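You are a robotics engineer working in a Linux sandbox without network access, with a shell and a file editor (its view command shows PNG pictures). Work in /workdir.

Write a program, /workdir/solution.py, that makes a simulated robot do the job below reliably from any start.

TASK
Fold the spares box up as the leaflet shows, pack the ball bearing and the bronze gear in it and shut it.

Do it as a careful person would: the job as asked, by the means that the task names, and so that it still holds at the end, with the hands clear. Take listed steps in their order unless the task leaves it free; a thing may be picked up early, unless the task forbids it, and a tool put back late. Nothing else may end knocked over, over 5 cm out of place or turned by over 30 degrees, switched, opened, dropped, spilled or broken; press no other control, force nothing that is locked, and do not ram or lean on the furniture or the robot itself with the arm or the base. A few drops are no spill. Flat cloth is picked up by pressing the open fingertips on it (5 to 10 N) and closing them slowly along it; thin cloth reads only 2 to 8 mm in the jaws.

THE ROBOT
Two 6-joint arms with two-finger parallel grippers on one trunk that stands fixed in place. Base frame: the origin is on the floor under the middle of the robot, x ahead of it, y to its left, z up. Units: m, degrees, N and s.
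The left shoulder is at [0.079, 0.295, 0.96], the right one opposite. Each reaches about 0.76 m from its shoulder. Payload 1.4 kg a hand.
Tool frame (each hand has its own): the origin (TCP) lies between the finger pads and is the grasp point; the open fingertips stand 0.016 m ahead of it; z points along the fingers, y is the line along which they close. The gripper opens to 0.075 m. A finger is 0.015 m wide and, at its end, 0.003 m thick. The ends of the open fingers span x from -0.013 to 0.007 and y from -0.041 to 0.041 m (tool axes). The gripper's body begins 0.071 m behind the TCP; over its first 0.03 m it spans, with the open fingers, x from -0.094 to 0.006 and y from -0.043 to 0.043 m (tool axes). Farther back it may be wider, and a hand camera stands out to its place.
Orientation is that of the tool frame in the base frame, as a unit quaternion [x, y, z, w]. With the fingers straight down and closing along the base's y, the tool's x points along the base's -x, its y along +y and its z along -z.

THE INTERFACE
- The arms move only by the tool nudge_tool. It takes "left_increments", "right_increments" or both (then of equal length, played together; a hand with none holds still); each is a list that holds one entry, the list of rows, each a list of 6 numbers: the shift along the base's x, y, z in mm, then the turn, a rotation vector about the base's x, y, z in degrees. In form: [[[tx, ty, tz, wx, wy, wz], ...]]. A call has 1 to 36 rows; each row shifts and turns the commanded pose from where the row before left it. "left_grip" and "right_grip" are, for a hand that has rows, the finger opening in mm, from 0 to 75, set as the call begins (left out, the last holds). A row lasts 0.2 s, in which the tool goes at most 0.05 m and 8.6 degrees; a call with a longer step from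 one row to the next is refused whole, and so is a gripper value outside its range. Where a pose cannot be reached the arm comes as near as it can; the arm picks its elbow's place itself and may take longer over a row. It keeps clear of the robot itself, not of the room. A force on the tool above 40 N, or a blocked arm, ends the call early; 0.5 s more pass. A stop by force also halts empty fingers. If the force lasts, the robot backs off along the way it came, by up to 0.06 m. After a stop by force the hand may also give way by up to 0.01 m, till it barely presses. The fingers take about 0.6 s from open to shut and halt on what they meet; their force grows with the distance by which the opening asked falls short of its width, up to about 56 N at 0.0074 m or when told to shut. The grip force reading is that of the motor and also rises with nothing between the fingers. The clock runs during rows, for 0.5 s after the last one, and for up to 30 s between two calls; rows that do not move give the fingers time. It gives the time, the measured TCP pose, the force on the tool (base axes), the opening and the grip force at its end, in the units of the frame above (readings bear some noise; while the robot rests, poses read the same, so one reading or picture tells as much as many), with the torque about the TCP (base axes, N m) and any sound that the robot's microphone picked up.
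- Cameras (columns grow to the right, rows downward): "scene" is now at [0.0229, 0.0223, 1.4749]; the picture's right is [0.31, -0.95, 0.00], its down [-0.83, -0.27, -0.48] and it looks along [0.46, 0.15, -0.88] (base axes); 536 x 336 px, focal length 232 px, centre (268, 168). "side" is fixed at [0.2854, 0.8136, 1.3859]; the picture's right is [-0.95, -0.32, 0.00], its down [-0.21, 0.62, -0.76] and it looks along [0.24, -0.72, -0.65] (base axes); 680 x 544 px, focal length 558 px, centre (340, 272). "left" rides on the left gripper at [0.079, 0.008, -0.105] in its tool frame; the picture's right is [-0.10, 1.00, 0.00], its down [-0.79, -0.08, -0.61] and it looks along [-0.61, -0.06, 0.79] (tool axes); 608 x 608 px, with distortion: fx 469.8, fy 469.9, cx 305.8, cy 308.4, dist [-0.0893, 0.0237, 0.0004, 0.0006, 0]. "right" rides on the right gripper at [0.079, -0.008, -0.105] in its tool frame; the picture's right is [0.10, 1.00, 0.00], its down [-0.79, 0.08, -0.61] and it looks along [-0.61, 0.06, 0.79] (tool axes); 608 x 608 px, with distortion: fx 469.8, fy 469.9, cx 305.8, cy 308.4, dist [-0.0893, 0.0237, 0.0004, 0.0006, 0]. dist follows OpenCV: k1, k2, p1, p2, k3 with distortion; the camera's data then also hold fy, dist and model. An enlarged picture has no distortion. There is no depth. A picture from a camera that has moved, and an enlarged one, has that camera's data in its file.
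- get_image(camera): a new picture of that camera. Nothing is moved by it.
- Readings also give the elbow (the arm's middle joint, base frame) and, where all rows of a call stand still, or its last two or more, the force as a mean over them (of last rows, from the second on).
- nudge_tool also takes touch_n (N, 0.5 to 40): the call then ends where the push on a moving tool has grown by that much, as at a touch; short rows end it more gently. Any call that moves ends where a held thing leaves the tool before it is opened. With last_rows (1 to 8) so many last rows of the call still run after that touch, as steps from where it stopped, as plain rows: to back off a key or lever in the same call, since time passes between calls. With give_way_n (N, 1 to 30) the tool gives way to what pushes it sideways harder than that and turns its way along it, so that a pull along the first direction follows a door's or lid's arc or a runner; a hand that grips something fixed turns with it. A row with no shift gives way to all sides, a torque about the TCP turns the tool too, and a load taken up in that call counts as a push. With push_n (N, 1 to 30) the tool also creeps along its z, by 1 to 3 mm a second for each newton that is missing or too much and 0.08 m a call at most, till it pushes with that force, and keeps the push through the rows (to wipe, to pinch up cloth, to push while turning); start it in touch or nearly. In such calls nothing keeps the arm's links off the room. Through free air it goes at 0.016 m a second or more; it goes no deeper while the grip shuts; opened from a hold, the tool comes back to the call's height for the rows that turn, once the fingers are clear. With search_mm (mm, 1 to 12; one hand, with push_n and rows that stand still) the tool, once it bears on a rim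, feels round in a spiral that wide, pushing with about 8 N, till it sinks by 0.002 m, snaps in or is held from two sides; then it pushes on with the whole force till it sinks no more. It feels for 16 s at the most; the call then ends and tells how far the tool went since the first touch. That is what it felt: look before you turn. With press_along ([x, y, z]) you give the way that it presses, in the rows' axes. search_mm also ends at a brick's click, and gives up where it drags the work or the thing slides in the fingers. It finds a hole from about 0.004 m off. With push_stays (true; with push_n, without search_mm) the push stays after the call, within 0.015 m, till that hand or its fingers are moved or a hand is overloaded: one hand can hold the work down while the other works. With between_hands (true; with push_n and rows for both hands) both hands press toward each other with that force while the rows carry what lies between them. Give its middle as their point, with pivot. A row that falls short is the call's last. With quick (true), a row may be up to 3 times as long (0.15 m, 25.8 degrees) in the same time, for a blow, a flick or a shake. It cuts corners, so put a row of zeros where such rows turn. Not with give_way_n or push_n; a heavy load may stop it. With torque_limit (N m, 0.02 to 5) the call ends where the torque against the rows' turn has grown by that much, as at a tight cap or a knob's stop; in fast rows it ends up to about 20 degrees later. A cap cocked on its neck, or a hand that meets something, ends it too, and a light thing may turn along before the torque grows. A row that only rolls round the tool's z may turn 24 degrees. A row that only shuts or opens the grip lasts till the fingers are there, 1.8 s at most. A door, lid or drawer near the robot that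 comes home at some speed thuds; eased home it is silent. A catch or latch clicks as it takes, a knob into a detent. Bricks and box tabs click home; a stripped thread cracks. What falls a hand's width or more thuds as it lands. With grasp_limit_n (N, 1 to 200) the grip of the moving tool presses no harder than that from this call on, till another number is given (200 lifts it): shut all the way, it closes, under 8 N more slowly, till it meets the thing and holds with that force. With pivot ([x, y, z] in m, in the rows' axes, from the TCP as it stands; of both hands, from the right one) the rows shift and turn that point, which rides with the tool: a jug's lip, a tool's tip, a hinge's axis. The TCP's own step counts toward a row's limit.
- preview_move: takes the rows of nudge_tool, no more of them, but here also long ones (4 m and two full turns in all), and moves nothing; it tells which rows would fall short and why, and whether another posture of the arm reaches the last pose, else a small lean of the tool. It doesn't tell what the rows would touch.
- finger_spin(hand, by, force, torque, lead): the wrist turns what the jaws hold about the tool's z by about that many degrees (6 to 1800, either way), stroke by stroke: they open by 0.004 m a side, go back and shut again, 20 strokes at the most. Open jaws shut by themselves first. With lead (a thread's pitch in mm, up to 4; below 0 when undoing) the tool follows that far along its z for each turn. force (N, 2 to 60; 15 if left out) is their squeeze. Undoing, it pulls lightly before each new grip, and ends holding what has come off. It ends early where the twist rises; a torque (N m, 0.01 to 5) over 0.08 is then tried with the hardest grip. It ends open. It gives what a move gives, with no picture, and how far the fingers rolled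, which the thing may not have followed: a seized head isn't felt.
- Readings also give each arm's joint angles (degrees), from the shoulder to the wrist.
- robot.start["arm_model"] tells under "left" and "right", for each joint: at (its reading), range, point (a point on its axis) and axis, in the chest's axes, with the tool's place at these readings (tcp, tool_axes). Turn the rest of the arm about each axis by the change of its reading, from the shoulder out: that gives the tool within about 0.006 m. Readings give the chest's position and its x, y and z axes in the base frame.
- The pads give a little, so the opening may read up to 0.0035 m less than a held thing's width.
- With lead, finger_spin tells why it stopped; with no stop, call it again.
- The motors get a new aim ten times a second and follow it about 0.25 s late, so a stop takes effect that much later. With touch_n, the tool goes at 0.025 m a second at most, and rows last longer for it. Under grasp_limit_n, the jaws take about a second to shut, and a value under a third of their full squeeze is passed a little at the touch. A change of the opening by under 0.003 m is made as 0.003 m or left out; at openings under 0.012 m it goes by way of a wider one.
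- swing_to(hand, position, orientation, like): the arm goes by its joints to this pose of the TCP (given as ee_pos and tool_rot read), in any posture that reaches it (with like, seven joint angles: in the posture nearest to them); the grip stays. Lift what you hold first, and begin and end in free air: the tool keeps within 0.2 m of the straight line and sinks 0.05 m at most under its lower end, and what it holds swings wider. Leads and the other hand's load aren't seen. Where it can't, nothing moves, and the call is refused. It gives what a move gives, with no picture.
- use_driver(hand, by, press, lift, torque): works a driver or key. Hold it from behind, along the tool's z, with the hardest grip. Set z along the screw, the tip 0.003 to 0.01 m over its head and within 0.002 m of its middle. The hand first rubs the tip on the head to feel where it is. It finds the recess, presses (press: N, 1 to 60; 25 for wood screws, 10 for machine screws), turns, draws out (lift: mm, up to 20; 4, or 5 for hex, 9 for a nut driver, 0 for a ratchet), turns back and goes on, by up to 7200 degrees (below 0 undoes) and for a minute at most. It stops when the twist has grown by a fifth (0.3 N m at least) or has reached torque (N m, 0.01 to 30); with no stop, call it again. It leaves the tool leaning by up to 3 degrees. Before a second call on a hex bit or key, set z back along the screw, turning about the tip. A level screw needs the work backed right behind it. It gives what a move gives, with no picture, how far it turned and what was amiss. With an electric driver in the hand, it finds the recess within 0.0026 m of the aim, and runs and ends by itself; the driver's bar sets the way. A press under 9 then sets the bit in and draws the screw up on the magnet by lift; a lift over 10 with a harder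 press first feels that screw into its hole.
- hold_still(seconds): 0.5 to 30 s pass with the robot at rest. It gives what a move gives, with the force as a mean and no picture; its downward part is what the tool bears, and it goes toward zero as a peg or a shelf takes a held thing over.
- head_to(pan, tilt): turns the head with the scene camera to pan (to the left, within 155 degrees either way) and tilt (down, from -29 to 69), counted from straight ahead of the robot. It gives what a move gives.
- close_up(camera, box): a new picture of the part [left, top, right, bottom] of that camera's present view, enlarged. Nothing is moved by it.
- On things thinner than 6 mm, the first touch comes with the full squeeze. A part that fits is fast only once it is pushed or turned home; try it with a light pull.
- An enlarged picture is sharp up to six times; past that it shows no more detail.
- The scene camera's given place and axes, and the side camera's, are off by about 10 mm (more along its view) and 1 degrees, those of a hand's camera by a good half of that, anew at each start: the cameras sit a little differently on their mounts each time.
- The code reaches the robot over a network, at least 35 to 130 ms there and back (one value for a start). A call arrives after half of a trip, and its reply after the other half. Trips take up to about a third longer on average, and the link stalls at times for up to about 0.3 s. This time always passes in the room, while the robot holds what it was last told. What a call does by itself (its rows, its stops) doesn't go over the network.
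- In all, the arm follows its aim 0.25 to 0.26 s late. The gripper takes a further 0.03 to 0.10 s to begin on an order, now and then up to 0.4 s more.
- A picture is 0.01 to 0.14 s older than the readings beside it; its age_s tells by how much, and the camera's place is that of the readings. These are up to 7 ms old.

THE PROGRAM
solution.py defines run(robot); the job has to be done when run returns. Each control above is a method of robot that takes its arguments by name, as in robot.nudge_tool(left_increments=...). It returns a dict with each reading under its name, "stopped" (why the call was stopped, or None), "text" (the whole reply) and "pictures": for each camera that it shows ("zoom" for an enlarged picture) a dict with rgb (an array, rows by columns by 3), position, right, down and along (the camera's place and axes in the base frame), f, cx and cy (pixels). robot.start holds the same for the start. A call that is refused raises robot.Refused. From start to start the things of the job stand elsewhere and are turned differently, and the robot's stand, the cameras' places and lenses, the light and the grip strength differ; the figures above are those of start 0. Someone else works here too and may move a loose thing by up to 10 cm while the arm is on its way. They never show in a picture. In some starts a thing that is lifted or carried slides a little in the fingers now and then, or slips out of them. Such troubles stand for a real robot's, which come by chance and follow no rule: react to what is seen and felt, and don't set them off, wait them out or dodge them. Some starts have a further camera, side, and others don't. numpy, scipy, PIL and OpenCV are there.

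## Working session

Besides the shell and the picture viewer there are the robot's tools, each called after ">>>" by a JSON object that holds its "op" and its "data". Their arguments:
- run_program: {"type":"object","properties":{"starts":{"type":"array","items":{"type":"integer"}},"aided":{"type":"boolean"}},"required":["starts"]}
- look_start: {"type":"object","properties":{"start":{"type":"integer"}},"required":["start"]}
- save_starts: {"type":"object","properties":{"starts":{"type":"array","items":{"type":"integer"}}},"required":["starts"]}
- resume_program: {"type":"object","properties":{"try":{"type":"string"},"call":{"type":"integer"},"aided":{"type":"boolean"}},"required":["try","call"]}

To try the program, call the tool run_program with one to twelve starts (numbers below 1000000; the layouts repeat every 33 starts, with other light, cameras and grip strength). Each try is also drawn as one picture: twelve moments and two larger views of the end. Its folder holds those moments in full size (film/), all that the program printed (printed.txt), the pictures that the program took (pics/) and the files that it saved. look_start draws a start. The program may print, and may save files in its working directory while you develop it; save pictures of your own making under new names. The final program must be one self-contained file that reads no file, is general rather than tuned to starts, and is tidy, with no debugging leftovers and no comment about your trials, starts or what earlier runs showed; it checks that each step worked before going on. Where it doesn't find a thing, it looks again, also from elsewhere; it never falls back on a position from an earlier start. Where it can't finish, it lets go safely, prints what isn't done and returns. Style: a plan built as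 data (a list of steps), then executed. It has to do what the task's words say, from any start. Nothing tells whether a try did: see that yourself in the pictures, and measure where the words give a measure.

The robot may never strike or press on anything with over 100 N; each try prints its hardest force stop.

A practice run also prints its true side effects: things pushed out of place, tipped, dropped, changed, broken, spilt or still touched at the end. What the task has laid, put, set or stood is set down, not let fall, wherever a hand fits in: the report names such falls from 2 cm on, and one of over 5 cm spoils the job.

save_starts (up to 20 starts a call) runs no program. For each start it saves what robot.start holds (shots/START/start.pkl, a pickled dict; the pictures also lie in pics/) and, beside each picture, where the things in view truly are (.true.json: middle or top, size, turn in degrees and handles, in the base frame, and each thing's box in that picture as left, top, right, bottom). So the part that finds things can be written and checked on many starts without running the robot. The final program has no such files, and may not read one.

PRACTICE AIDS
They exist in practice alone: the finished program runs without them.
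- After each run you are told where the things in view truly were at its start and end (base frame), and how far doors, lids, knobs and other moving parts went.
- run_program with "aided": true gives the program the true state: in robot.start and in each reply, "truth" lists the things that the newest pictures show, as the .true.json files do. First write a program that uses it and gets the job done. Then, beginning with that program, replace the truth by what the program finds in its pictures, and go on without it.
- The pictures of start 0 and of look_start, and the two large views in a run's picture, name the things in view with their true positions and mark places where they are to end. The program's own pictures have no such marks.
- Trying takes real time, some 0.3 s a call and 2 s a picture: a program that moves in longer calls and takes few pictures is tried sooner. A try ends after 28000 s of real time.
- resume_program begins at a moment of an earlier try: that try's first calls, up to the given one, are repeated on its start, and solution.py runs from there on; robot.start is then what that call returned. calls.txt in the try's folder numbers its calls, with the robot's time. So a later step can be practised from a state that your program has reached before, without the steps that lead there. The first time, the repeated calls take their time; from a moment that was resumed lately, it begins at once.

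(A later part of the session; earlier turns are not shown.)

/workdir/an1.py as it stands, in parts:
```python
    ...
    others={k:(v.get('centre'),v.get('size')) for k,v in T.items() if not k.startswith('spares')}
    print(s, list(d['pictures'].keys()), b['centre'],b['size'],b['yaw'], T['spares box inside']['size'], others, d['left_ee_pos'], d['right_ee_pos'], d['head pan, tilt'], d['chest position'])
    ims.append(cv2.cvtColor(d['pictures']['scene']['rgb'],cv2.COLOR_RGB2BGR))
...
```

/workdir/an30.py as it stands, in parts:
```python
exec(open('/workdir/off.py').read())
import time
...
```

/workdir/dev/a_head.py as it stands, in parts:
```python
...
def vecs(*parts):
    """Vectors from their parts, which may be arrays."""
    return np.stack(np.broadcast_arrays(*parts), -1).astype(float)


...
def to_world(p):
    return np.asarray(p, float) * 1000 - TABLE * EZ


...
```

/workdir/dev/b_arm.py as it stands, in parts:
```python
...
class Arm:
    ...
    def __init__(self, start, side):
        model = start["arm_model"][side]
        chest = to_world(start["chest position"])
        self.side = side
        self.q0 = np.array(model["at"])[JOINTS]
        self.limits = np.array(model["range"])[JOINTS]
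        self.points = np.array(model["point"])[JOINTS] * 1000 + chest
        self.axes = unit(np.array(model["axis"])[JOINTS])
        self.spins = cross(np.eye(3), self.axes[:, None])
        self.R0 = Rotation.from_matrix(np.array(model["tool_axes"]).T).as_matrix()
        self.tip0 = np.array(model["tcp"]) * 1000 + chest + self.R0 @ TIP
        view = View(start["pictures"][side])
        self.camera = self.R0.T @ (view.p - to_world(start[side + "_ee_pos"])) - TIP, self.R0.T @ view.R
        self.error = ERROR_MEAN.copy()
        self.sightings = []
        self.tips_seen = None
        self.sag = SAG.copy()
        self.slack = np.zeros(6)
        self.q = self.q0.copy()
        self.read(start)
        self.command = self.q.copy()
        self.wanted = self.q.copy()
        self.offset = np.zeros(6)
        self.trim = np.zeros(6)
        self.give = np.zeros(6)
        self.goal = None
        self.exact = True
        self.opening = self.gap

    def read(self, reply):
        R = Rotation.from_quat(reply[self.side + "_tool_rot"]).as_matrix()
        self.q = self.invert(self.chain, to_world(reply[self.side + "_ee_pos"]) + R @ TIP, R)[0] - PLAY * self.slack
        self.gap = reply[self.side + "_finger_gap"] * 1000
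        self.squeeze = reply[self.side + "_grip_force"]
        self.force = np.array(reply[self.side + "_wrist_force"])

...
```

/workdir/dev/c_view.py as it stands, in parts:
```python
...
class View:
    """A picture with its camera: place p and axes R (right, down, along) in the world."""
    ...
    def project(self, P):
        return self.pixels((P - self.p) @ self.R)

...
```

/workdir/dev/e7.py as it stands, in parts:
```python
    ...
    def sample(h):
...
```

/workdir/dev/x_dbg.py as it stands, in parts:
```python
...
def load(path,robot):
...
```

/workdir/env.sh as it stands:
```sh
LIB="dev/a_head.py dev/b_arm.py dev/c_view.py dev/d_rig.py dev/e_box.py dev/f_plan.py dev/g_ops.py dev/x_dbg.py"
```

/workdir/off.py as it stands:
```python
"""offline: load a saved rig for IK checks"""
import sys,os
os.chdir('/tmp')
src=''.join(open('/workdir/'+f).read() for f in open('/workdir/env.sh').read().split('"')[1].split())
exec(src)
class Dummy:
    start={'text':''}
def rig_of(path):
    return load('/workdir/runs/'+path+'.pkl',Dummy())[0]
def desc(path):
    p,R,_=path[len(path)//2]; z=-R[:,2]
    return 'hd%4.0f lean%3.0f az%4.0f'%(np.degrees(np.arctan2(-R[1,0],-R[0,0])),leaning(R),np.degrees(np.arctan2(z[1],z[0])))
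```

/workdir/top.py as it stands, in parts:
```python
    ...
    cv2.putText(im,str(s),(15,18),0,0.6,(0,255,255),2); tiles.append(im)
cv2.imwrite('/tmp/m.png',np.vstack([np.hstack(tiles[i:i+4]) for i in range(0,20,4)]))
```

```bash
cd /workdir; ./L2 | cut -c1-240 | head -70
```

```text
wall 11:51:51
   ## heard: thud
   ## heard: thud
1330 2734 w11 start box [422, -41, 1] -10.0  BW 34 FLAP 63 RW 97 LW 94
FAILED            ~~~~~~~~~~~~^^^^^^^^^^^^^^^^^^^^^^^^^^^^^^^^^^^^^^^^^^
  File "solution.py", line 1554, in move_thing
    log('take', name, side, '%.2f' % score, desc(path[1:2]), desc(path[4:5]))
                                                 ~~~~^^^^^
TypeError: 'NoneType' object is not subscriptable

1331 2733.5 h00 f L p[-194.   342.5  191.7] e[ 0.7 -0.2  1.7] F[-0.4 -0.2  1.3] g74.9 R p[ -79.5 -306.7  191.3] e[-0.2  0.5  1.3] F[-0.2  0.1  0.8] g67.3 box [422, -41, 1] -10.0  BW 34 FLAP 63 RW 97 LW 94
1339 2743 w21 *packed box [422, -41, 1] -10.0  BW 34 FLAP 63 RW 97 LW 94
== saved packed at call 1339
1340 2742.8 h01 p box [422, -41, 1] -10.0  BW 34 FLAP 63 RW 97 LW 94
shut left 1.11 hd  45 lean 46 az  97 hd  51 lean 16 az 131 hd -10 lean 20 az-100
1349 2761.9 h02 push L p[  1.3 163.7 117.2] e[-0.2 -2.4  1.4] F[ 2.8  0.9 -1.6] g0.0 R p[  -2.9 -100.2   26.8] e[2.6 1.5 1. ] F[-2.6 -2.1  0.9] g41.0 box [422, -41, 1] -10.0  BW 54 LID 3 FLAP 63 RW 97 LW 94
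1351 2763.9 h03 push L p[  0.9 123.7 109.5] e[-0.8 -2.3  3.9] F[ 2.4  1.8 -1.4] g0.0 R p[  -2.8 -100.1   26.8] e[2.7 1.6 1. ] F[-2.6 -1.   0.8] g41.0 box [422, -41, 1] -10.0  BW 66 LID 5 FLAP 63 RW 97 LW 94
1353 2765.8 h04 push L p[ 1.8 94.1 93.3] e[ 0.1 -2.2  0.4] F[ 0.1  1.2 -1.6] g0.0 R p[  -2.8 -100.1   26.7] e[2.7 1.6 0.9] F[-1.7 -1.9  1. ] g41.0 box [422, -41, 1] -10.0  BW 81 LID 6 FLAP 63 RW 97 LW 94
1355 2767.6 h05 push L p[ 4.5 77.  85.4] e[2.8 1.2 0.2] F[-1.7  2.6 -0.6] g0.0 R p[  -2.6 -100.2   26.7] e[2.9 1.5 0.9] F[-3.1 -1.6  0.7] g41.0 box [422, -41, 1] -10.0  BW 91 LID 9 FLAP 63 RW 97 LW 94
1357 2769.2 h06 push L p[ 5.7 53.9 87.7] e[ 3.9 -6.7 -0.4] F[-1.7  3.   1.4] g0.0 R p[  -2.5 -100.9   26.3] e[3.  0.9 0.5] F[-3.3 -1.   0.6] g41.0 box [422, -42, 1] -10.0  BW 91 LID 35 FLAP 63 RW 97 LW 94
1359 2770.8 h07 push L p[ 5.5 48.  83.8] e[ 3.1 10.9 -5.5] F[-0.9  4.2  1.1] g0.0 R p[  -2.6 -100.9   26.3] e[2.9 0.8 0.5] F[-2.1 -1.8  1.7] g41.0 box [422, -42, 1] -10.0  BW 91 LID 43 FLAP 63 RW 97 LW 94
1361 2772.5 h08 push L p[-1.3 24.8 84. ] e[-4.   8.6 -5.3] F[-1.9  2.9  1.6] g0.0 R p[  -2.6 -102.    26. ] e[ 2.9 -0.3  0.2] F[-1.9 -2.1  0.5] g41.0 box [421, -42, 1] -9.0  BW 91 LID 57 FLAP 63 RW 97 LW 94
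1363 2774.1 h09 push L p[ 0.1  7.9 86.7] e[-2.7  8.7 -1.8] F[-2.6  4.5  1.2] g0.0 R p[  -2.4 -102.4   25.8] e[ 3.1 -0.7 -0. ] F[-2.6 -1.9  0.3] g40.7 box [420, -43, 1] -9.0  BW 91 LID 61 FLAP 64 RW 97 LW 94
1365 2775.5 h10 push L p[ 0.2  7.4 86.7] e[-2.6  8.2 -1.7] F[-2.8  6.   2. ] g0.0 R p[  -2.4 -102.4   25.7] e[ 3.1 -0.7 -0.1] F[-1.5 -2.1 -0.9] g40.7 box [420, -43, 1] -9.0  BW 91 LID 61 FLAP 64 RW 97 LW 94
1368 2779.5 h11 over L p[-2.1 -0.8 86.1] e[-4.9  0.  -2.3] F[-1.2  1.6 -0.4] g0.0 R p[ -5.5 -49.4 115.1] e[-0.   0.4  1.3] F[-0.7 -0.8  1.1] g41.0 box [417, -49, 1] -8.0  BW 91 LID 63 FLAP 64 RW 97 LW 94
1371 2783.1 h12 landed L p[-2.6 -2.8 86.4] e[-5.4 -2.  -2.1] F[-2.1  1.7 -1.2] g0.0 R p[ -6.5 -66.4  85.3] e[-1.  -5.2 -4.4] F[-0.2  0.1  2. ] g41.0 box [417, -48, 1] -8.0  BW 91 LID 70 FLAP 64 RW 97 LW 94
1375 2790.2 h13 post L p[-1.8 87.   0.5] e[-3.   3.   0.2] F[-0.7  1.6 18. ] g0.0 R p[ -6.7 -66.5  84.4] e[-1.2 -5.3 -5.3] F[-0.1 -0.4  1.4] g41.0 box [417, -48, 1] -8.0  BW 91 LID 70 FLAP 64 RW 97 LW 94
1377 2792.1 h14 tuck L p[-1.8 87.   0.5] e[-3.   3.   0.2] F[-1.5  1.6 18.8] g0.0 R p[ -6.4 -44.5  86.2] e[-0.9  5.   1.3] F[-3.  -1.8  0. ] g41.0 box [420, -40, 1] -9.0  BW 85 LID 73 FLAP 86 RW 97 LW 94
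1379 2793.7 h15 tuck L p[-1.8 87.1  0.5] e[-3.   3.2  0.2] F[-0.7  2.  19.3] g0.0 R p[ -6.  -29.5  84.8] e[-0.5 10.2  4.1] F[-3.7 -4.   0.5] g41.0 box [420, -40, 1] -9.0  BW 85 LID 72 FLAP 119 RW 97 LW 94
1381 2795.1 h16 tuck L p[-1.8 87.   0.4] e[-3.   3.1  0.1] F[-2.2  1.4 19.9] g0.0 R p[ -5.9 -29.7  84.6] e[-0.4 10.   3.8] F[-2.3 -3.1  1.7] g41.0 box [420, -40, 1] -9.0  BW 85 LID 72 FLAP 119 RW 97 LW 94
1383 2796.6 h17 tuck L p[-1.8 87.   0.4] e[-3.   3.1  0.1] F[-1.   2.3 19.3] g0.0 R p[ -5.6 -29.8  84. ] e[-0.1  9.8  3.2] F[-2.8 -3.5  0.8] g41.0 box [420, -40, 1] -9.0  BW 85 LID 72 FLAP 119 RW 97 LW 94
1385 2798.6 h18 down L p[-1.8 87.   0.5] e[-3.   3.1  0.2] F[-0.6  1.7 20. ] g0.0 R p[ -4.1 -39.7  59.3] e[1.4 4.1 1.7] F[-1.  -0.9  2.4] g41.4 box [421, -40, 1] -9.0  BW 86 LID 83 FLAP 109 RW 97 LW 94
1387 2800.0 h19 down L p[-1.8 87.   0.5] e[-3.   3.1  0.2] F[-1.2  1.8 20.3] g0.0 R p[ -4.1 -39.9  57.7] e[1.4 3.9 0. ] F[-0.7 -1.2  2. ] g41.4 box [421, -40, 1] -9.0  BW 86 LID 84 FLAP 109 RW 97 LW 94
1389 2801.4 h20 down L p[-1.8 87.   0.5] e[-3.   3.1  0.2] F[-0.1  1.8 19.8] g0.0 R p[ -4.2 -40.   57.3] e[ 1.3  3.9 -0.3] F[-0.6 -0.2  0.9] g41.4 box [421, -40, 1] -9.0  BW 86 LID 84 FLAP 108 RW 97 LW 94
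1392 2805.0 h21 loosed L p[-1.8 87.   0.5] e[-3.   3.   0.2] F[-0.8  2.3 20.2] g0.0 R p[ -4.8 -65.6  68.6] e[0.7 3.5 3.7] F[ 2.2  1.8 -0.1] g41.0 box [421, -39, 1] -9.0  BW 86 LID 82 FLAP 91 RW 97 LW 94
1395 2808.6 h22 home L p[-1.7 87.   0.4] e[-2.9  3.1  0.1] F[-0.5  1.8 17.7] g0.0 R p[ -7.3 -79.5  34.4] e[-1.8 -7.9 -5.3] F[ 0.  -2.   8.3] g41.0 box [421, -40, 1] -9.0  BW 89 LID 93 FLAP 87 RW 97 LW 94
1402 2848 w203 *shut box [421, -39, 1] -9.0  BW 88 LID 95 FLAP 85 RW 97? LW 94
== saved shut at call 1402
1403 2847.5 h23 p box [421, -39, 1] -9.0  BW 88 LID 95 FLAP 85 RW 97? LW 94
1406 2878 w231 end box [421, -39, 1] -9.0  BW 88 LID 95 FLAP 85 RW 97? LW 94
wall 11:55:42
```

```bash
cd /workdir
cat dev/e4.py dev/vis0.py; ls shots | tr '\n' ' '; ls shots/3 shots/3/pics; python3 -c "
import pickle,json
d=pickle.load(open('shots/3/start.pkl','rb')); print(d.keys()); print({k:(v if k!='rgb' else v.shape) for k,v in d['pictures']['scene'].items()})
import glob
for f in glob.glob('shots/3/pics/*scene*.true.json'):
    for t in json.load(open(f)) if isinstance(json.load(open(f)),list) else json.load(open(f)).get('things'): print(t if 'spares' not in t['name'] else t['name'])
" | cut -c1-220
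```

```text
def run(robot):
    robot=Spy(robot); rig=Rig(robot); rig.side=View(robot.start['pictures']['side'])
    c,yaw=truth_flat(robot.start['truth']); Rb=rot_z(yaw); P,W=outline_points(); P=c+P@Rb.T; W=W@Rb.T
    rig.c,rig.yaw=c,yaw
    home={'left':vec(300,380,170),'right':vec(280,-340,170)}
    rig.move({h:[(home[h],down(0))] for h in HANDS}); rig.settle(*HANDS,within=3)
    for h in HANDS:
        a=rig.arms[h]; views=[]; s=-1 if h=='left' else 1
        for dx,dy,z,hd,lean in [(0,0,110,20,(-10,-10,0)),(-20,40,70,60,(-10,-15,0)),(10,-70,80,-10,(-15,0,0)),(-60,0,60,90,(0,-15,0)),(30,0,60,90,(-20,-20,0)),(-40,-30,60,-30,(0,0,0)),(-40,0,50,30,(0,-10,0))]:
            n0=robot.n
            rig.go(h,(vec(c[0]+dx,c[1]+dy*s,z),down(hd*s,vec(lean[0],lean[1]*s,0)))); e0=a.pose()[0]-a.goal[0]
            rig.settle(h); e1=a.pose()[0]-a.goal[0]
            v=rig.hand_view(h); p0=v.p+v.R@(a.mount()[1].T@-a.mount()[0]); views.append(v); ok=rig.sight(h,v,P,W)
            log(h,robot.n-n0-1,e0,e1,ok,'surprise',v.p+v.R@(a.mount()[1].T@-a.mount()[0])-p0)
            if len(views)==3: log('tips',rig.sight_fingertips(h,views))
            a.calibrate(); a.goal=None
        log(np.array2string(a.error,precision=2)); log(a.sag*10)
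        rig.go(h,(home[h],down(0)),within=3)
    save(rig,rig,'cal')
HALF=[[(0,-170.2),(24,-170.2)],[(27,-173.2),(57,-173.2)],[(61,-170.2),(71,-170.2),(73.2,-122.5)],[(78,-121.6),(78,-90)],
 [(79.3,-90),(79.3,-130.8),(109.3,-130.8),(119.3,-110.6),(119.3,-74)],[(121.3,-73),(121.3,73)],[(119.3,74),(119.3,104.8),(109.3,124.8),(79.3,124.8)],
 [(72,127.6),(81.1,130.1),(90.2,137.7),(99.3,150.3),(108.4,168),(108.4,243),(72,256)],[(66,264.5),(55,299),(0,299)],
 [(24,-71.6),(24,-67.2),(60,-67.2),(60,-71.6),(24,-71.6)]]
def samples(step=3.):
    P=[];N=[];I=[];k=0
    for pl in HALF:
        for a,b in zip(pl[:-1],pl[1:]):
            a=np.array(a,float);b=np.array(b,float);L=np.linalg.norm(b-a);d=(b-a)/L
            if L>5:
                for t in np.linspace(2,L-2,max(2,int(L/step))):
                    for m in(1,-1):
                        P.append([(a+d*t)[0]*m,(a+d*t)[1],3]);N.append([d[1]*m,-d[0],0]);I.append((k,t/L,m))
            k+=1
    return np.array(P)/1000,np.array(N,float),np.array(I)
def campose(p): return np.array(p['position']),Rot.from_matrix(np.c_[p['right'],p['down'],p['along']]).as_matrix()
def proj(p,X):
    x=X[...,0]/X[...,2];y=X[...,1]/X[...,2]
    if 'dist' in p and p['dist'] is not None:
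        k1,k2,p1,p2,k3=p['dist'];r=np.minimum(x*x+y*y,1.5);g=1+k1*r+k2*r*r
        x,y=x*g+2*p1*x*y+p2*(r+2*x*x),y*g+p1*(r+2*y*y)+2*p2*x*y
    return np.stack([p['cx']+p['f']*x,p['cy']+p.get('fy',p['f'])*y],-1)
def samp(im,uv):
    return cv2.remap(im,(uv[...,0]-OFF).astype('f'),(uv[...,1]-OFF).astype('f'),cv2.INTER_LINEAR,borderMode=cv2.BORDER_CONSTANT,borderValue=np.nan)
OFF=0.5
def fit_blank(p,R,t,P,N,wins=(40,30,20,12,8,4,3,3)):
    """R,t: box->camera"""
    rgb=cv2.GaussianBlur(p['rgb'].astype('f'),(0,0),0.7); s=rgb.sum(2)+30
    blue=(rgb[...,2]-rgb[...,0]); chroma=blue/s
    R0,t0=R.copy(),t.copy()
    for w in wins:
        X=P@R.T+t; uv=proj(p,X); n=proj(p,X+N@R.T*1e-3)-uv
        T=np.cross([0,0,1.],N); tt=proj(p,X+T@R.T*1e-3)-uv; tt/=np.linalg.norm(tt,axis=1)[:,None]
        n-=tt*(n*tt).sum(1)[:,None]; n/=np.linalg.norm(n,axis=1)[:,None]
        a=np.arange(-w-6,w+6.1,0.5); S=uv[:,None]+a[None,:,None]*n[:,None]
        B=samp(blue,S); C=samp(chroma,S)
        G=B[:,10:-14]-B[:,14:-10]
        ok=(C[:,6:-18]>0.08)&(np.minimum(C[:,18:-6],C[:,24:])<-0.05)
        G=np.where(ok&np.isfinite(G),G,0); j=np.argmax(G*(1-0.3*np.abs(a[12:-12])/w),1); i=np.arange(len(j))
        good=(G[i,j]>12)&(X[:,2]>0.03)&(j>0)&(j<G.shape[1]-1)
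        d=a[12:-12][j]
        if w<=4:
            lev=0.5*B[i,np.clip(j+12-7,0,None)]
            Bm=B-lev[:,None]; cr=(Bm[:,:-1]>0)&(Bm[:,1:]<=0); sc=np.where(cr,np.abs(a[None,:-1]-d[:,None]),99); k=sc.argmin(1)
            good&=sc[i,k]<3; d=a[k]+0.5*Bm[i,k]/(Bm[i,k]-Bm[i,k+1]+1e-9)
        if good.sum()<20: return None
        tgt=(uv+d[:,None]*n)[good]; ng=n[good]; Pg=P[good]
        for it in range(4):
            X=Pg@R.T+t; u0=proj(p,X); r=((tgt-u0)*ng).sum(1)
            Jp=np.stack([((proj(p,X+np.eye(3)[k]*1e-5)-u0)*ng).sum(1)/1e-5 for k in range(3)],1)
            J=np.c_[Jp,np.cross(X-[0,0,0.13],Jp)]
            sg=max(w/5,0.5); wt=1/(1+(r/sg)**2)/sg**2
            H=J.T@(J*wt[:,None]); lam=np.diag([1/0.01**2]*3+[1/0.06**2]*3)*(10 if w>10 else 1)
            dx=np.linalg.solve(H+lam,J.T@(wt*r)); dR=Rot.from_rotvec(dx[3:]).as_matrix()
            R=dR@R; t=dR@(t-[0,0,0.13])+[0,0,0.13]+dx[:3]
    scale=np.linalg.norm(proj(p,X+N[good]@R.T*1e-3)-u0,axis=1)
    return dict(R=R,t=t,good=good,r=r,mm=r/scale,cov=np.linalg.inv(H+lam*0.01),uv=uv,tgt=tgt)
0 1 10 11 12 13 14 15 16 17 18 19 2 3 4 5 6 7 8 9 shots/3:
pics
start.pkl

shots/3/pics:
000_left.json
000_left.png
000_left.true.json
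000_right.json
000_right.png
000_right.true.json
000_scene.json
000_scene.png
000_scene.true.json
000_side.json
000_side.png
000_side.true.json
dict_keys(['stopped', 'text', 'clock', 'left_ee_pos', 'left_tool_rot', 'left_wrist_force', 'left_ft_torque', 'left_finger_gap', 'left_grip_force', 'left_joint angles', 'left_elbow', 'right_ee_pos', 'right_tool_rot', 'rig
{'position': array([0.032 , 0.0037, 1.4804]), 'right': array([ 0.0473, -0.9989,  0.    ]), 'down': array([-0.8386, -0.0397, -0.5433]), 'along': array([ 0.5427,  0.0257, -0.8395]), 'f': 274.5, 'cx': 268.0, 'cy': 168.0, 'a
spares box
{'name': 'ball bearing', 'centre': [0.644, -0.148, 0.749], 'size': [0.052, 0.052, 0.018], 'yaw': 109.0, 'tilt': 0, 'foot_top_z': [0.74, 0.758], 'box': [308, 126, 323, 141]}
spares box inside
{'name': 'bronze gear', 'centre': [0.438, -0.258, 0.748], 'size': [0.054, 0.054, 0.016], 'yaw': 37.0, 'tilt': 0, 'foot_top_z': [0.74, 0.756], 'box': [346, 178, 364, 195]}
spares box inner wall
{'name': 'priming bung', 'centre': [0.38, 0.705, 0.756], 'size': [0.02, 0.02, 0.02], 'yaw': -90.0, 'tilt': 0, 'foot_top_z': [0.746, 0.766], 'box': [31, 190, 40, 197]}
{'name': 'black thumb nut', 'centre': [0.445, 0.673, 0.747], 'size': [0.026, 0.026, 0.015], 'yaw': -90.0, 'tilt': 0, 'foot_top_z': [0.74, 0.755], 'box': [53, 174, 61, 181]}
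spares box wall top
spares box lid flap
spares box left lid wing
spares box front wall
spares box left front ear
{'name': 'black thumb nut', 'centre': [0.445, 0.735, 0.747], 'size': [0.026, 0.026, 0.015], 'yaw': -90.0, 'tilt': 0, 'foot_top_z': [0.74, 0.755], 'box': [34, 172, 44, 181]}
spares box right front ear
{'name': 'pump vane', 'centre': [0.515, 0.71, 0.758], 'size': [0.011, 0.005, 0.023], 'yaw': 0.0, 'tilt': 0, 'foot_top_z': [0.746, 0.769]}
spares box lid
```

```bash
cd /workdir; cat > /tmp/m1.py <<'E'
exec(open('/workdir/off.py').read())
import json
tiles=[];raw=[]
for s in range(20):
    d=pickle.load(open('/workdir/shots/%d/start.pkl'%s,'rb')); v=View(d['pictures']['scene'])
    X,Y=np.meshgrid(np.arange(950,100,-4.),np.arange(750,-750,-4.),indexing='ij')
    im=np.nan_to_num(v.sample(v.project(vecs(X,Y,0)))).astype(np.uint8).copy()
    for x in (300,400,500,600,700): cv2.line(im,(0,(950-x)//4),(8,(950-x)//4),(255,0,0),1); 
    for y in (-400,0,400): cv2.line(im,((750-y)//4,0),((750-y)//4,212),(255,255,0),1)
    cv2.line(im,(0,(950-420)//4),(375,(950-420)//4),(255,0,0),1)
    cv2.putText(im,'%d f%.0f %s'%(s,v.f[0],'S' if 'side' in d['pictures'] else ''),(5,15),0,0.5,(0,255,0),1); tiles.append(im)
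    print(s,v.p,v.f[0],v.rgb.shape,d['head pan, tilt'],to_world(d['left_ee_pos']),to_world(d['right_ee_pos']),d['chest position'])
cv2.imwrite('/tmp/m.png',np.vstack([np.hstack(tiles[i:i+4]) for i in range(0,20,4)])[:,:,::-1])
E
python3 /tmp/m1.py
```

```text
0 [ 22.9  22.3 734.9] 231.7 (336, 536, 3) [17.9, 61.3] [365.7 217.6 210.3] [ 291.1 -410.5  207.4] [-0.0001, -0.0001, 0.9602]
1 [ 16.5  18.5 728.9] 230.4 (336, 536, 3) [16.5, 66.3] [293.8 160.5 248.2] [ 287.2 -425.4  207.7] [0.0, -0.0, 0.96]
2 [ 30.4  -2.2 738.6] 247.4 (336, 536, 3) [-1.7, 58.4] [275.6 445.9 267.6] [ 248.4 -477.9  208.4] [0.0, -0.0, 0.96]
3 [ 32.    3.7 740.4] 274.5 (336, 536, 3) [2.7, 57.1] [331.5 515.4 211.3] [ 380.6 -200.8  210.2] [-0.0001, 0.0, 0.96]
4 [ 24.2   2.9 732.9] 228.5 (336, 536, 3) [2.3, 62.8] [330.4 215.1 214.9] [ 309.3 -121.8  232.6] [0.0001, 0.0, 0.9601]
5 [ 25.8  27.7 739.2] 240.4 (336, 536, 3) [21.1, 57.9] [280.8 278.9 232.3] [ 297.  -400.   233.2] [0.0, 0.0001, 0.9599]
6 [ 29.5  -2.2 737.7] 239.1 (336, 536, 3) [-1.7, 59.0] [317.4 106.3 210.7] [ 342.9 -193.3  210.4] [0.0001, 0.0002, 0.96]
7 [ 24.5   4.1 733.2] 273.5 (336, 536, 3) [3.3, 62.6] [312.2 245.  209.5] [ 287.8 -423.7  269.3] [0.0001, 0.0001, 0.96]
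8 [ 20.2 -14.9 730.9] 263.3 (336, 536, 3) [-12.6, 64.5] [343.5 499.2 211.9] [ 335.5 -205.6  246.7] [-0.0, -0.0001, 0.9601]
9 [ 39.6   7.5 749.5] 266.5 (336, 536, 3) [5.0, 50.7] [264.  458.9 244.8] [ 320.5 -526.5  211.8] [0.0001, 0.0001, 0.9598]
10 [ 34.3 -29.4 749. ] 211.0 (336, 536, 3) [-20.1, 51.1] [309.1 119.8 210.7] [ 369.9 -192.6  210.8] [-0.0, 0.0002, 0.9601]
11 [ 24.5 -21.2 735.8] 241.2 (336, 536, 3) [-16.7, 60.5] [279.1 436.9 258.1] [ 238.7 -479.9  282.3] [0.0, -0.0001, 0.9601]
12 [ 33.7 -21.6 745.3] 256.9 (336, 536, 3) [-15.2, 53.6] [302.1 387.2 208.8] [ 351.7 -278.9  210.6] [0.0, -0.0, 0.9601]
13 [ 14.6 -17.2 727.3] 202.8 (336, 536, 3) [-15.8, 67.7] [354.6 484.7 210. ] [ 240.3 -493.6  208.1] [0.0002, -0.0, 0.9598]
14 [ 24.1  13.7 734. ] 259.8 (336, 536, 3) [11.0, 62.0] [376.8 209.  210.7] [ 317.3 -103.   210.9] [0.0002, 0.0001, 0.9601]
15 [ 15.3  18.1 727.9] 265.0 (336, 536, 3) [16.5, 67.1] [313.3 107.8 247.6] [ 261.4 -459.1  207.7] [-0.0001, -0.0, 0.96]
16 [ 13.3 -27.2 728.9] 217.9 (336, 536, 3) [-24.6, 66.2] [297.8 399.7 208.9] [ 310.8 -242.1  257.4] [0.0, -0.0, 0.9601]
17 [ 22.7  -1.3 731.6] 216.9 (336, 536, 3) [-1.2, 63.9] [367.9 218.1 210.6] [ 313.6 -100.   211.4] [-0.0002, 0.0, 0.9598]
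18 [ 27.3  24.3 739.6] 230.3 (336, 536, 3) [18.3, 57.7] [253.1 474.2 259.8] [ 273.2 -450.6  262.1] [0.0001, 0.0, 0.9599]
19 [ 29.9  32.1 745.1] 200.7 (336, 536, 3) [23.0, 53.6] [325.  291.4 285.9] [ 301.1 -392.3  248.1] [-0.0002, -0.0, 0.9599]
```

View /tmp/m.png

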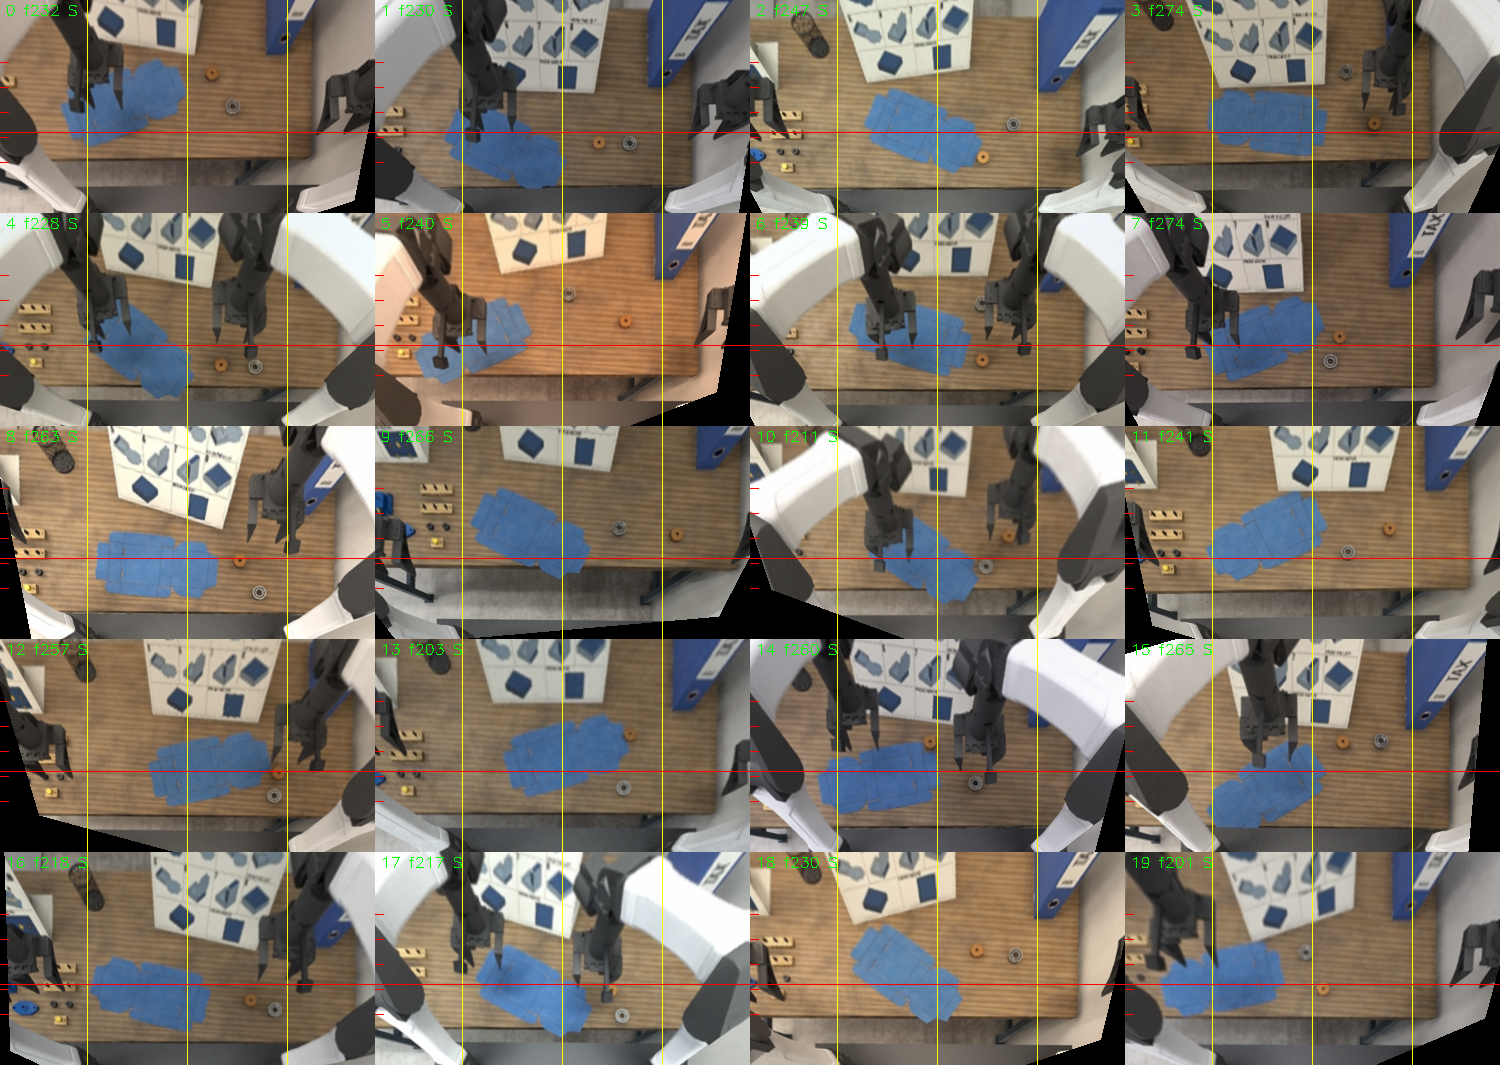

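```bash
cd /workdir; nproc; free -g | head -2; cat dev/h9.py | tail -22; cat dev/h13.py | tail -18; cat dev/h7.py | tail -30; ls runs/07[5-9]_start6/s*.png runs/08*_start6/s*.png | wc -l; python3 - <<'E'
import cv2,numpy as np,glob
f=['runs/079_start6/s0922.png','runs/079_start6/s1015.png','runs/079_start6/s1116.png','runs/079_start6/s1248.png','runs/079_start6/s1320.png',sorted(glob.glob('runs/081_start6/s*.png'))[-1]]
im=[cv2.imread(x) for x in f]; print([i.shape for i in im])
cv2.imwrite('/tmp/m.png',np.vstack([np.hstack(im[i:i+2]) for i in (0,2,4)]))
E
```

```text
2
               total        used        free      shared  buff/cache   available
Mem:               3           0           3           0           0           3
            see(tag)
            if done is None or done(): break
        else: return
        if tag[0]=='*': L.save(tag[1:]); L.look('p')
def run(robot):
    log('wall',time.strftime('%X'))
    L,H,see=lab(robot,'074_start6/lidstation')
    for h in HANDS: L.rig.renew(h)
    see('start'); A=lambda n: H.box.angles[n]
    WALLS=('front wall','left side','right side')
    steps(L,H,see,[
      ('seat',lambda: H.seat(0),1,None),
      ('flap',lambda: H.fold('lid flap',172,25),1,lambda: A('lid flap')>85),
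      ('wing',lambda: H.fold('left lid wing',156,25),0,lambda: A('left lid wing')>80),
      ('*wings',lambda: H.fold('right lid wing',156,25),0,lambda: A('right lid wing')>80),
      ('carry',lambda: H.carry(WALLS+('lid flap',),(420,-40),-10),0,None),
      ('lift',H.lift_lid,1,lambda: A('back wall')>10),
      ('*swept',lambda: H.sweep_lid([(35,10),(55,11),(72,11),(88,12)],[(70,5),(45,0)],[(x,y) for x in(0,30,-30) for y in(-25,-45)],20),1,None),
      ('pack',lambda: H.move_thing('ball bearing',[H.box.at('base',30,2,3)]),0,None),
      ('*packed',lambda: H.move_thing('bronze gear',[H.box.at('base',-30,2,3)]),0,None),
      ('*shut',lambda: H.shut([(72,8),(90,14),(90,32),(90,50),(90,65),(90,78),(90,90)]),1,None)])
    log('wall',time.strftime('%X'))
        if tag[0]=='*': L.save(tag[1:]); L.look('p')
def run(robot):
    log('wall',time.strftime('%X'))
    L,H,see=lab(robot,'074_start6/lidstation')
    L.resync(918); H.box=L.box
    see('start'); A=lambda n: H.box.angles[n]
    WALLS=('front wall','left side','right side')
    steps(L,H,see,[
      ('wing',lambda: H.fold('left lid wing',160,22),1,lambda: A('left lid wing')>86),
      ('wings',lambda: H.fold('right lid wing',160,22),0,lambda: A('right lid wing')>86),
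      ('*flap',lambda: H.fold('lid flap',110,1),1,lambda: A('lid flap')>50),
      ('carry',lambda: H.carry(WALLS,(420,-40),-10),0,None),
      ('lift',H.lift_lid,1,lambda: A('back wall')>18),
      ('pack',lambda: H.move_thing('ball bearing',[H.box.at('base',30,2,3)]),0,None),
      ('*packed',lambda: H.move_thing('bronze gear',[H.box.at('base',-30,2,3)]),0,None),
      ('*shut',H.shut,1,lambda: A('lid')>80)])
    L.robot.hold_still(seconds=10); see('end')
    log('wall',time.strftime('%X'))
            if v['sweep']:
                r0=roll(); rr=[]
                for sh in (.1,.2,.3,.4,.5,.6,.7,.8,.9,1,1.1,1.2,1.3,1.1,.9,.7,.5,.3,.1,-.1):
                    rig.go(side,at(g0,0,v['W'],sh),speed=12); rr.append('%.1f:%.1f'%(sh,roll()-r0))
                log('sweep r0 %.1f'%r0,' '.join(rr)); rig.go(side,at(g0,0,0),at(g0,0,0,rise=7)); continue
            box=moved(-3)
            rig.go(side,at(g1+5,0,v['W1'],.4),grip=g1+5)
            rig.go(side,at(g1,0,v['W1'],.4),grip=g1+.5); note(False)
            p,R=arm.pose(); box=moved((p-arm.goal[0])@axes[:,0])
            rig.go(side,at(g1,0,v['W'],v['share']),speed=12); note(False)
            if v['first']: rig.grip(side,arm.opening-3.05,rows=2); note(False)
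            p,R=arm.pose(); box=moved((p-arm.goal[0])@axes[:,0])
            if v['mid']:
                rig.go(side,at(g1,v['mid'],v['W'],f=.2,H=v['H']),speed=20); note()
                rig.grip(side,arm.opening-3.05,rows=2); note(False)
            else: rig.go(side,at(g1,4,v['W'],f=.3,H=v['H']),speed=20)
            rig.go(side,at(g1,top,v['W2'],f=1,H=v['H']),speed=30); note()
            rig.go(side,at(g1,2,v['W2'],f=0),speed=30)
            rig.go(side,at(g1,0,0),at(g0,0,0,rise=7),grip=g0); rig.robot.get_image(camera='scene'); self.box=truth_box(rig.robot,self.box)
        except Failed as e:
            trace.append('FAILED '+str(e)[20:70]); rig.go(side,at(g0,0,0,rise=15),grip=g0); note()
        log(tag,' | '.join(trace))
    rig.go(side,path[-1]); self.park(side)
def run(robot):
    L,H,see=lab(robot,'017_start6/drag')
    H.park(); see('start')
    V=[dict(sweep=1)]+[dict(share=.8),dict(share=.5),dict(share=.5,mid=2,x=0),dict(share=.7,mid=2,x=0),dict(share=.5,mid=2,x=0,first=0)]*2
    for name,lean in(('right side',(0,6,-6)),('left side',(0,))):
        try: probe(H,name,V,lean); see('')
        except Failed as e: log('FAILED',e); L.look('f'); H.park()
57
[(336, 536, 3), (336, 536, 3), (336, 536, 3), (336, 536, 3), (336, 536, 3), (336, 536, 3)]
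```

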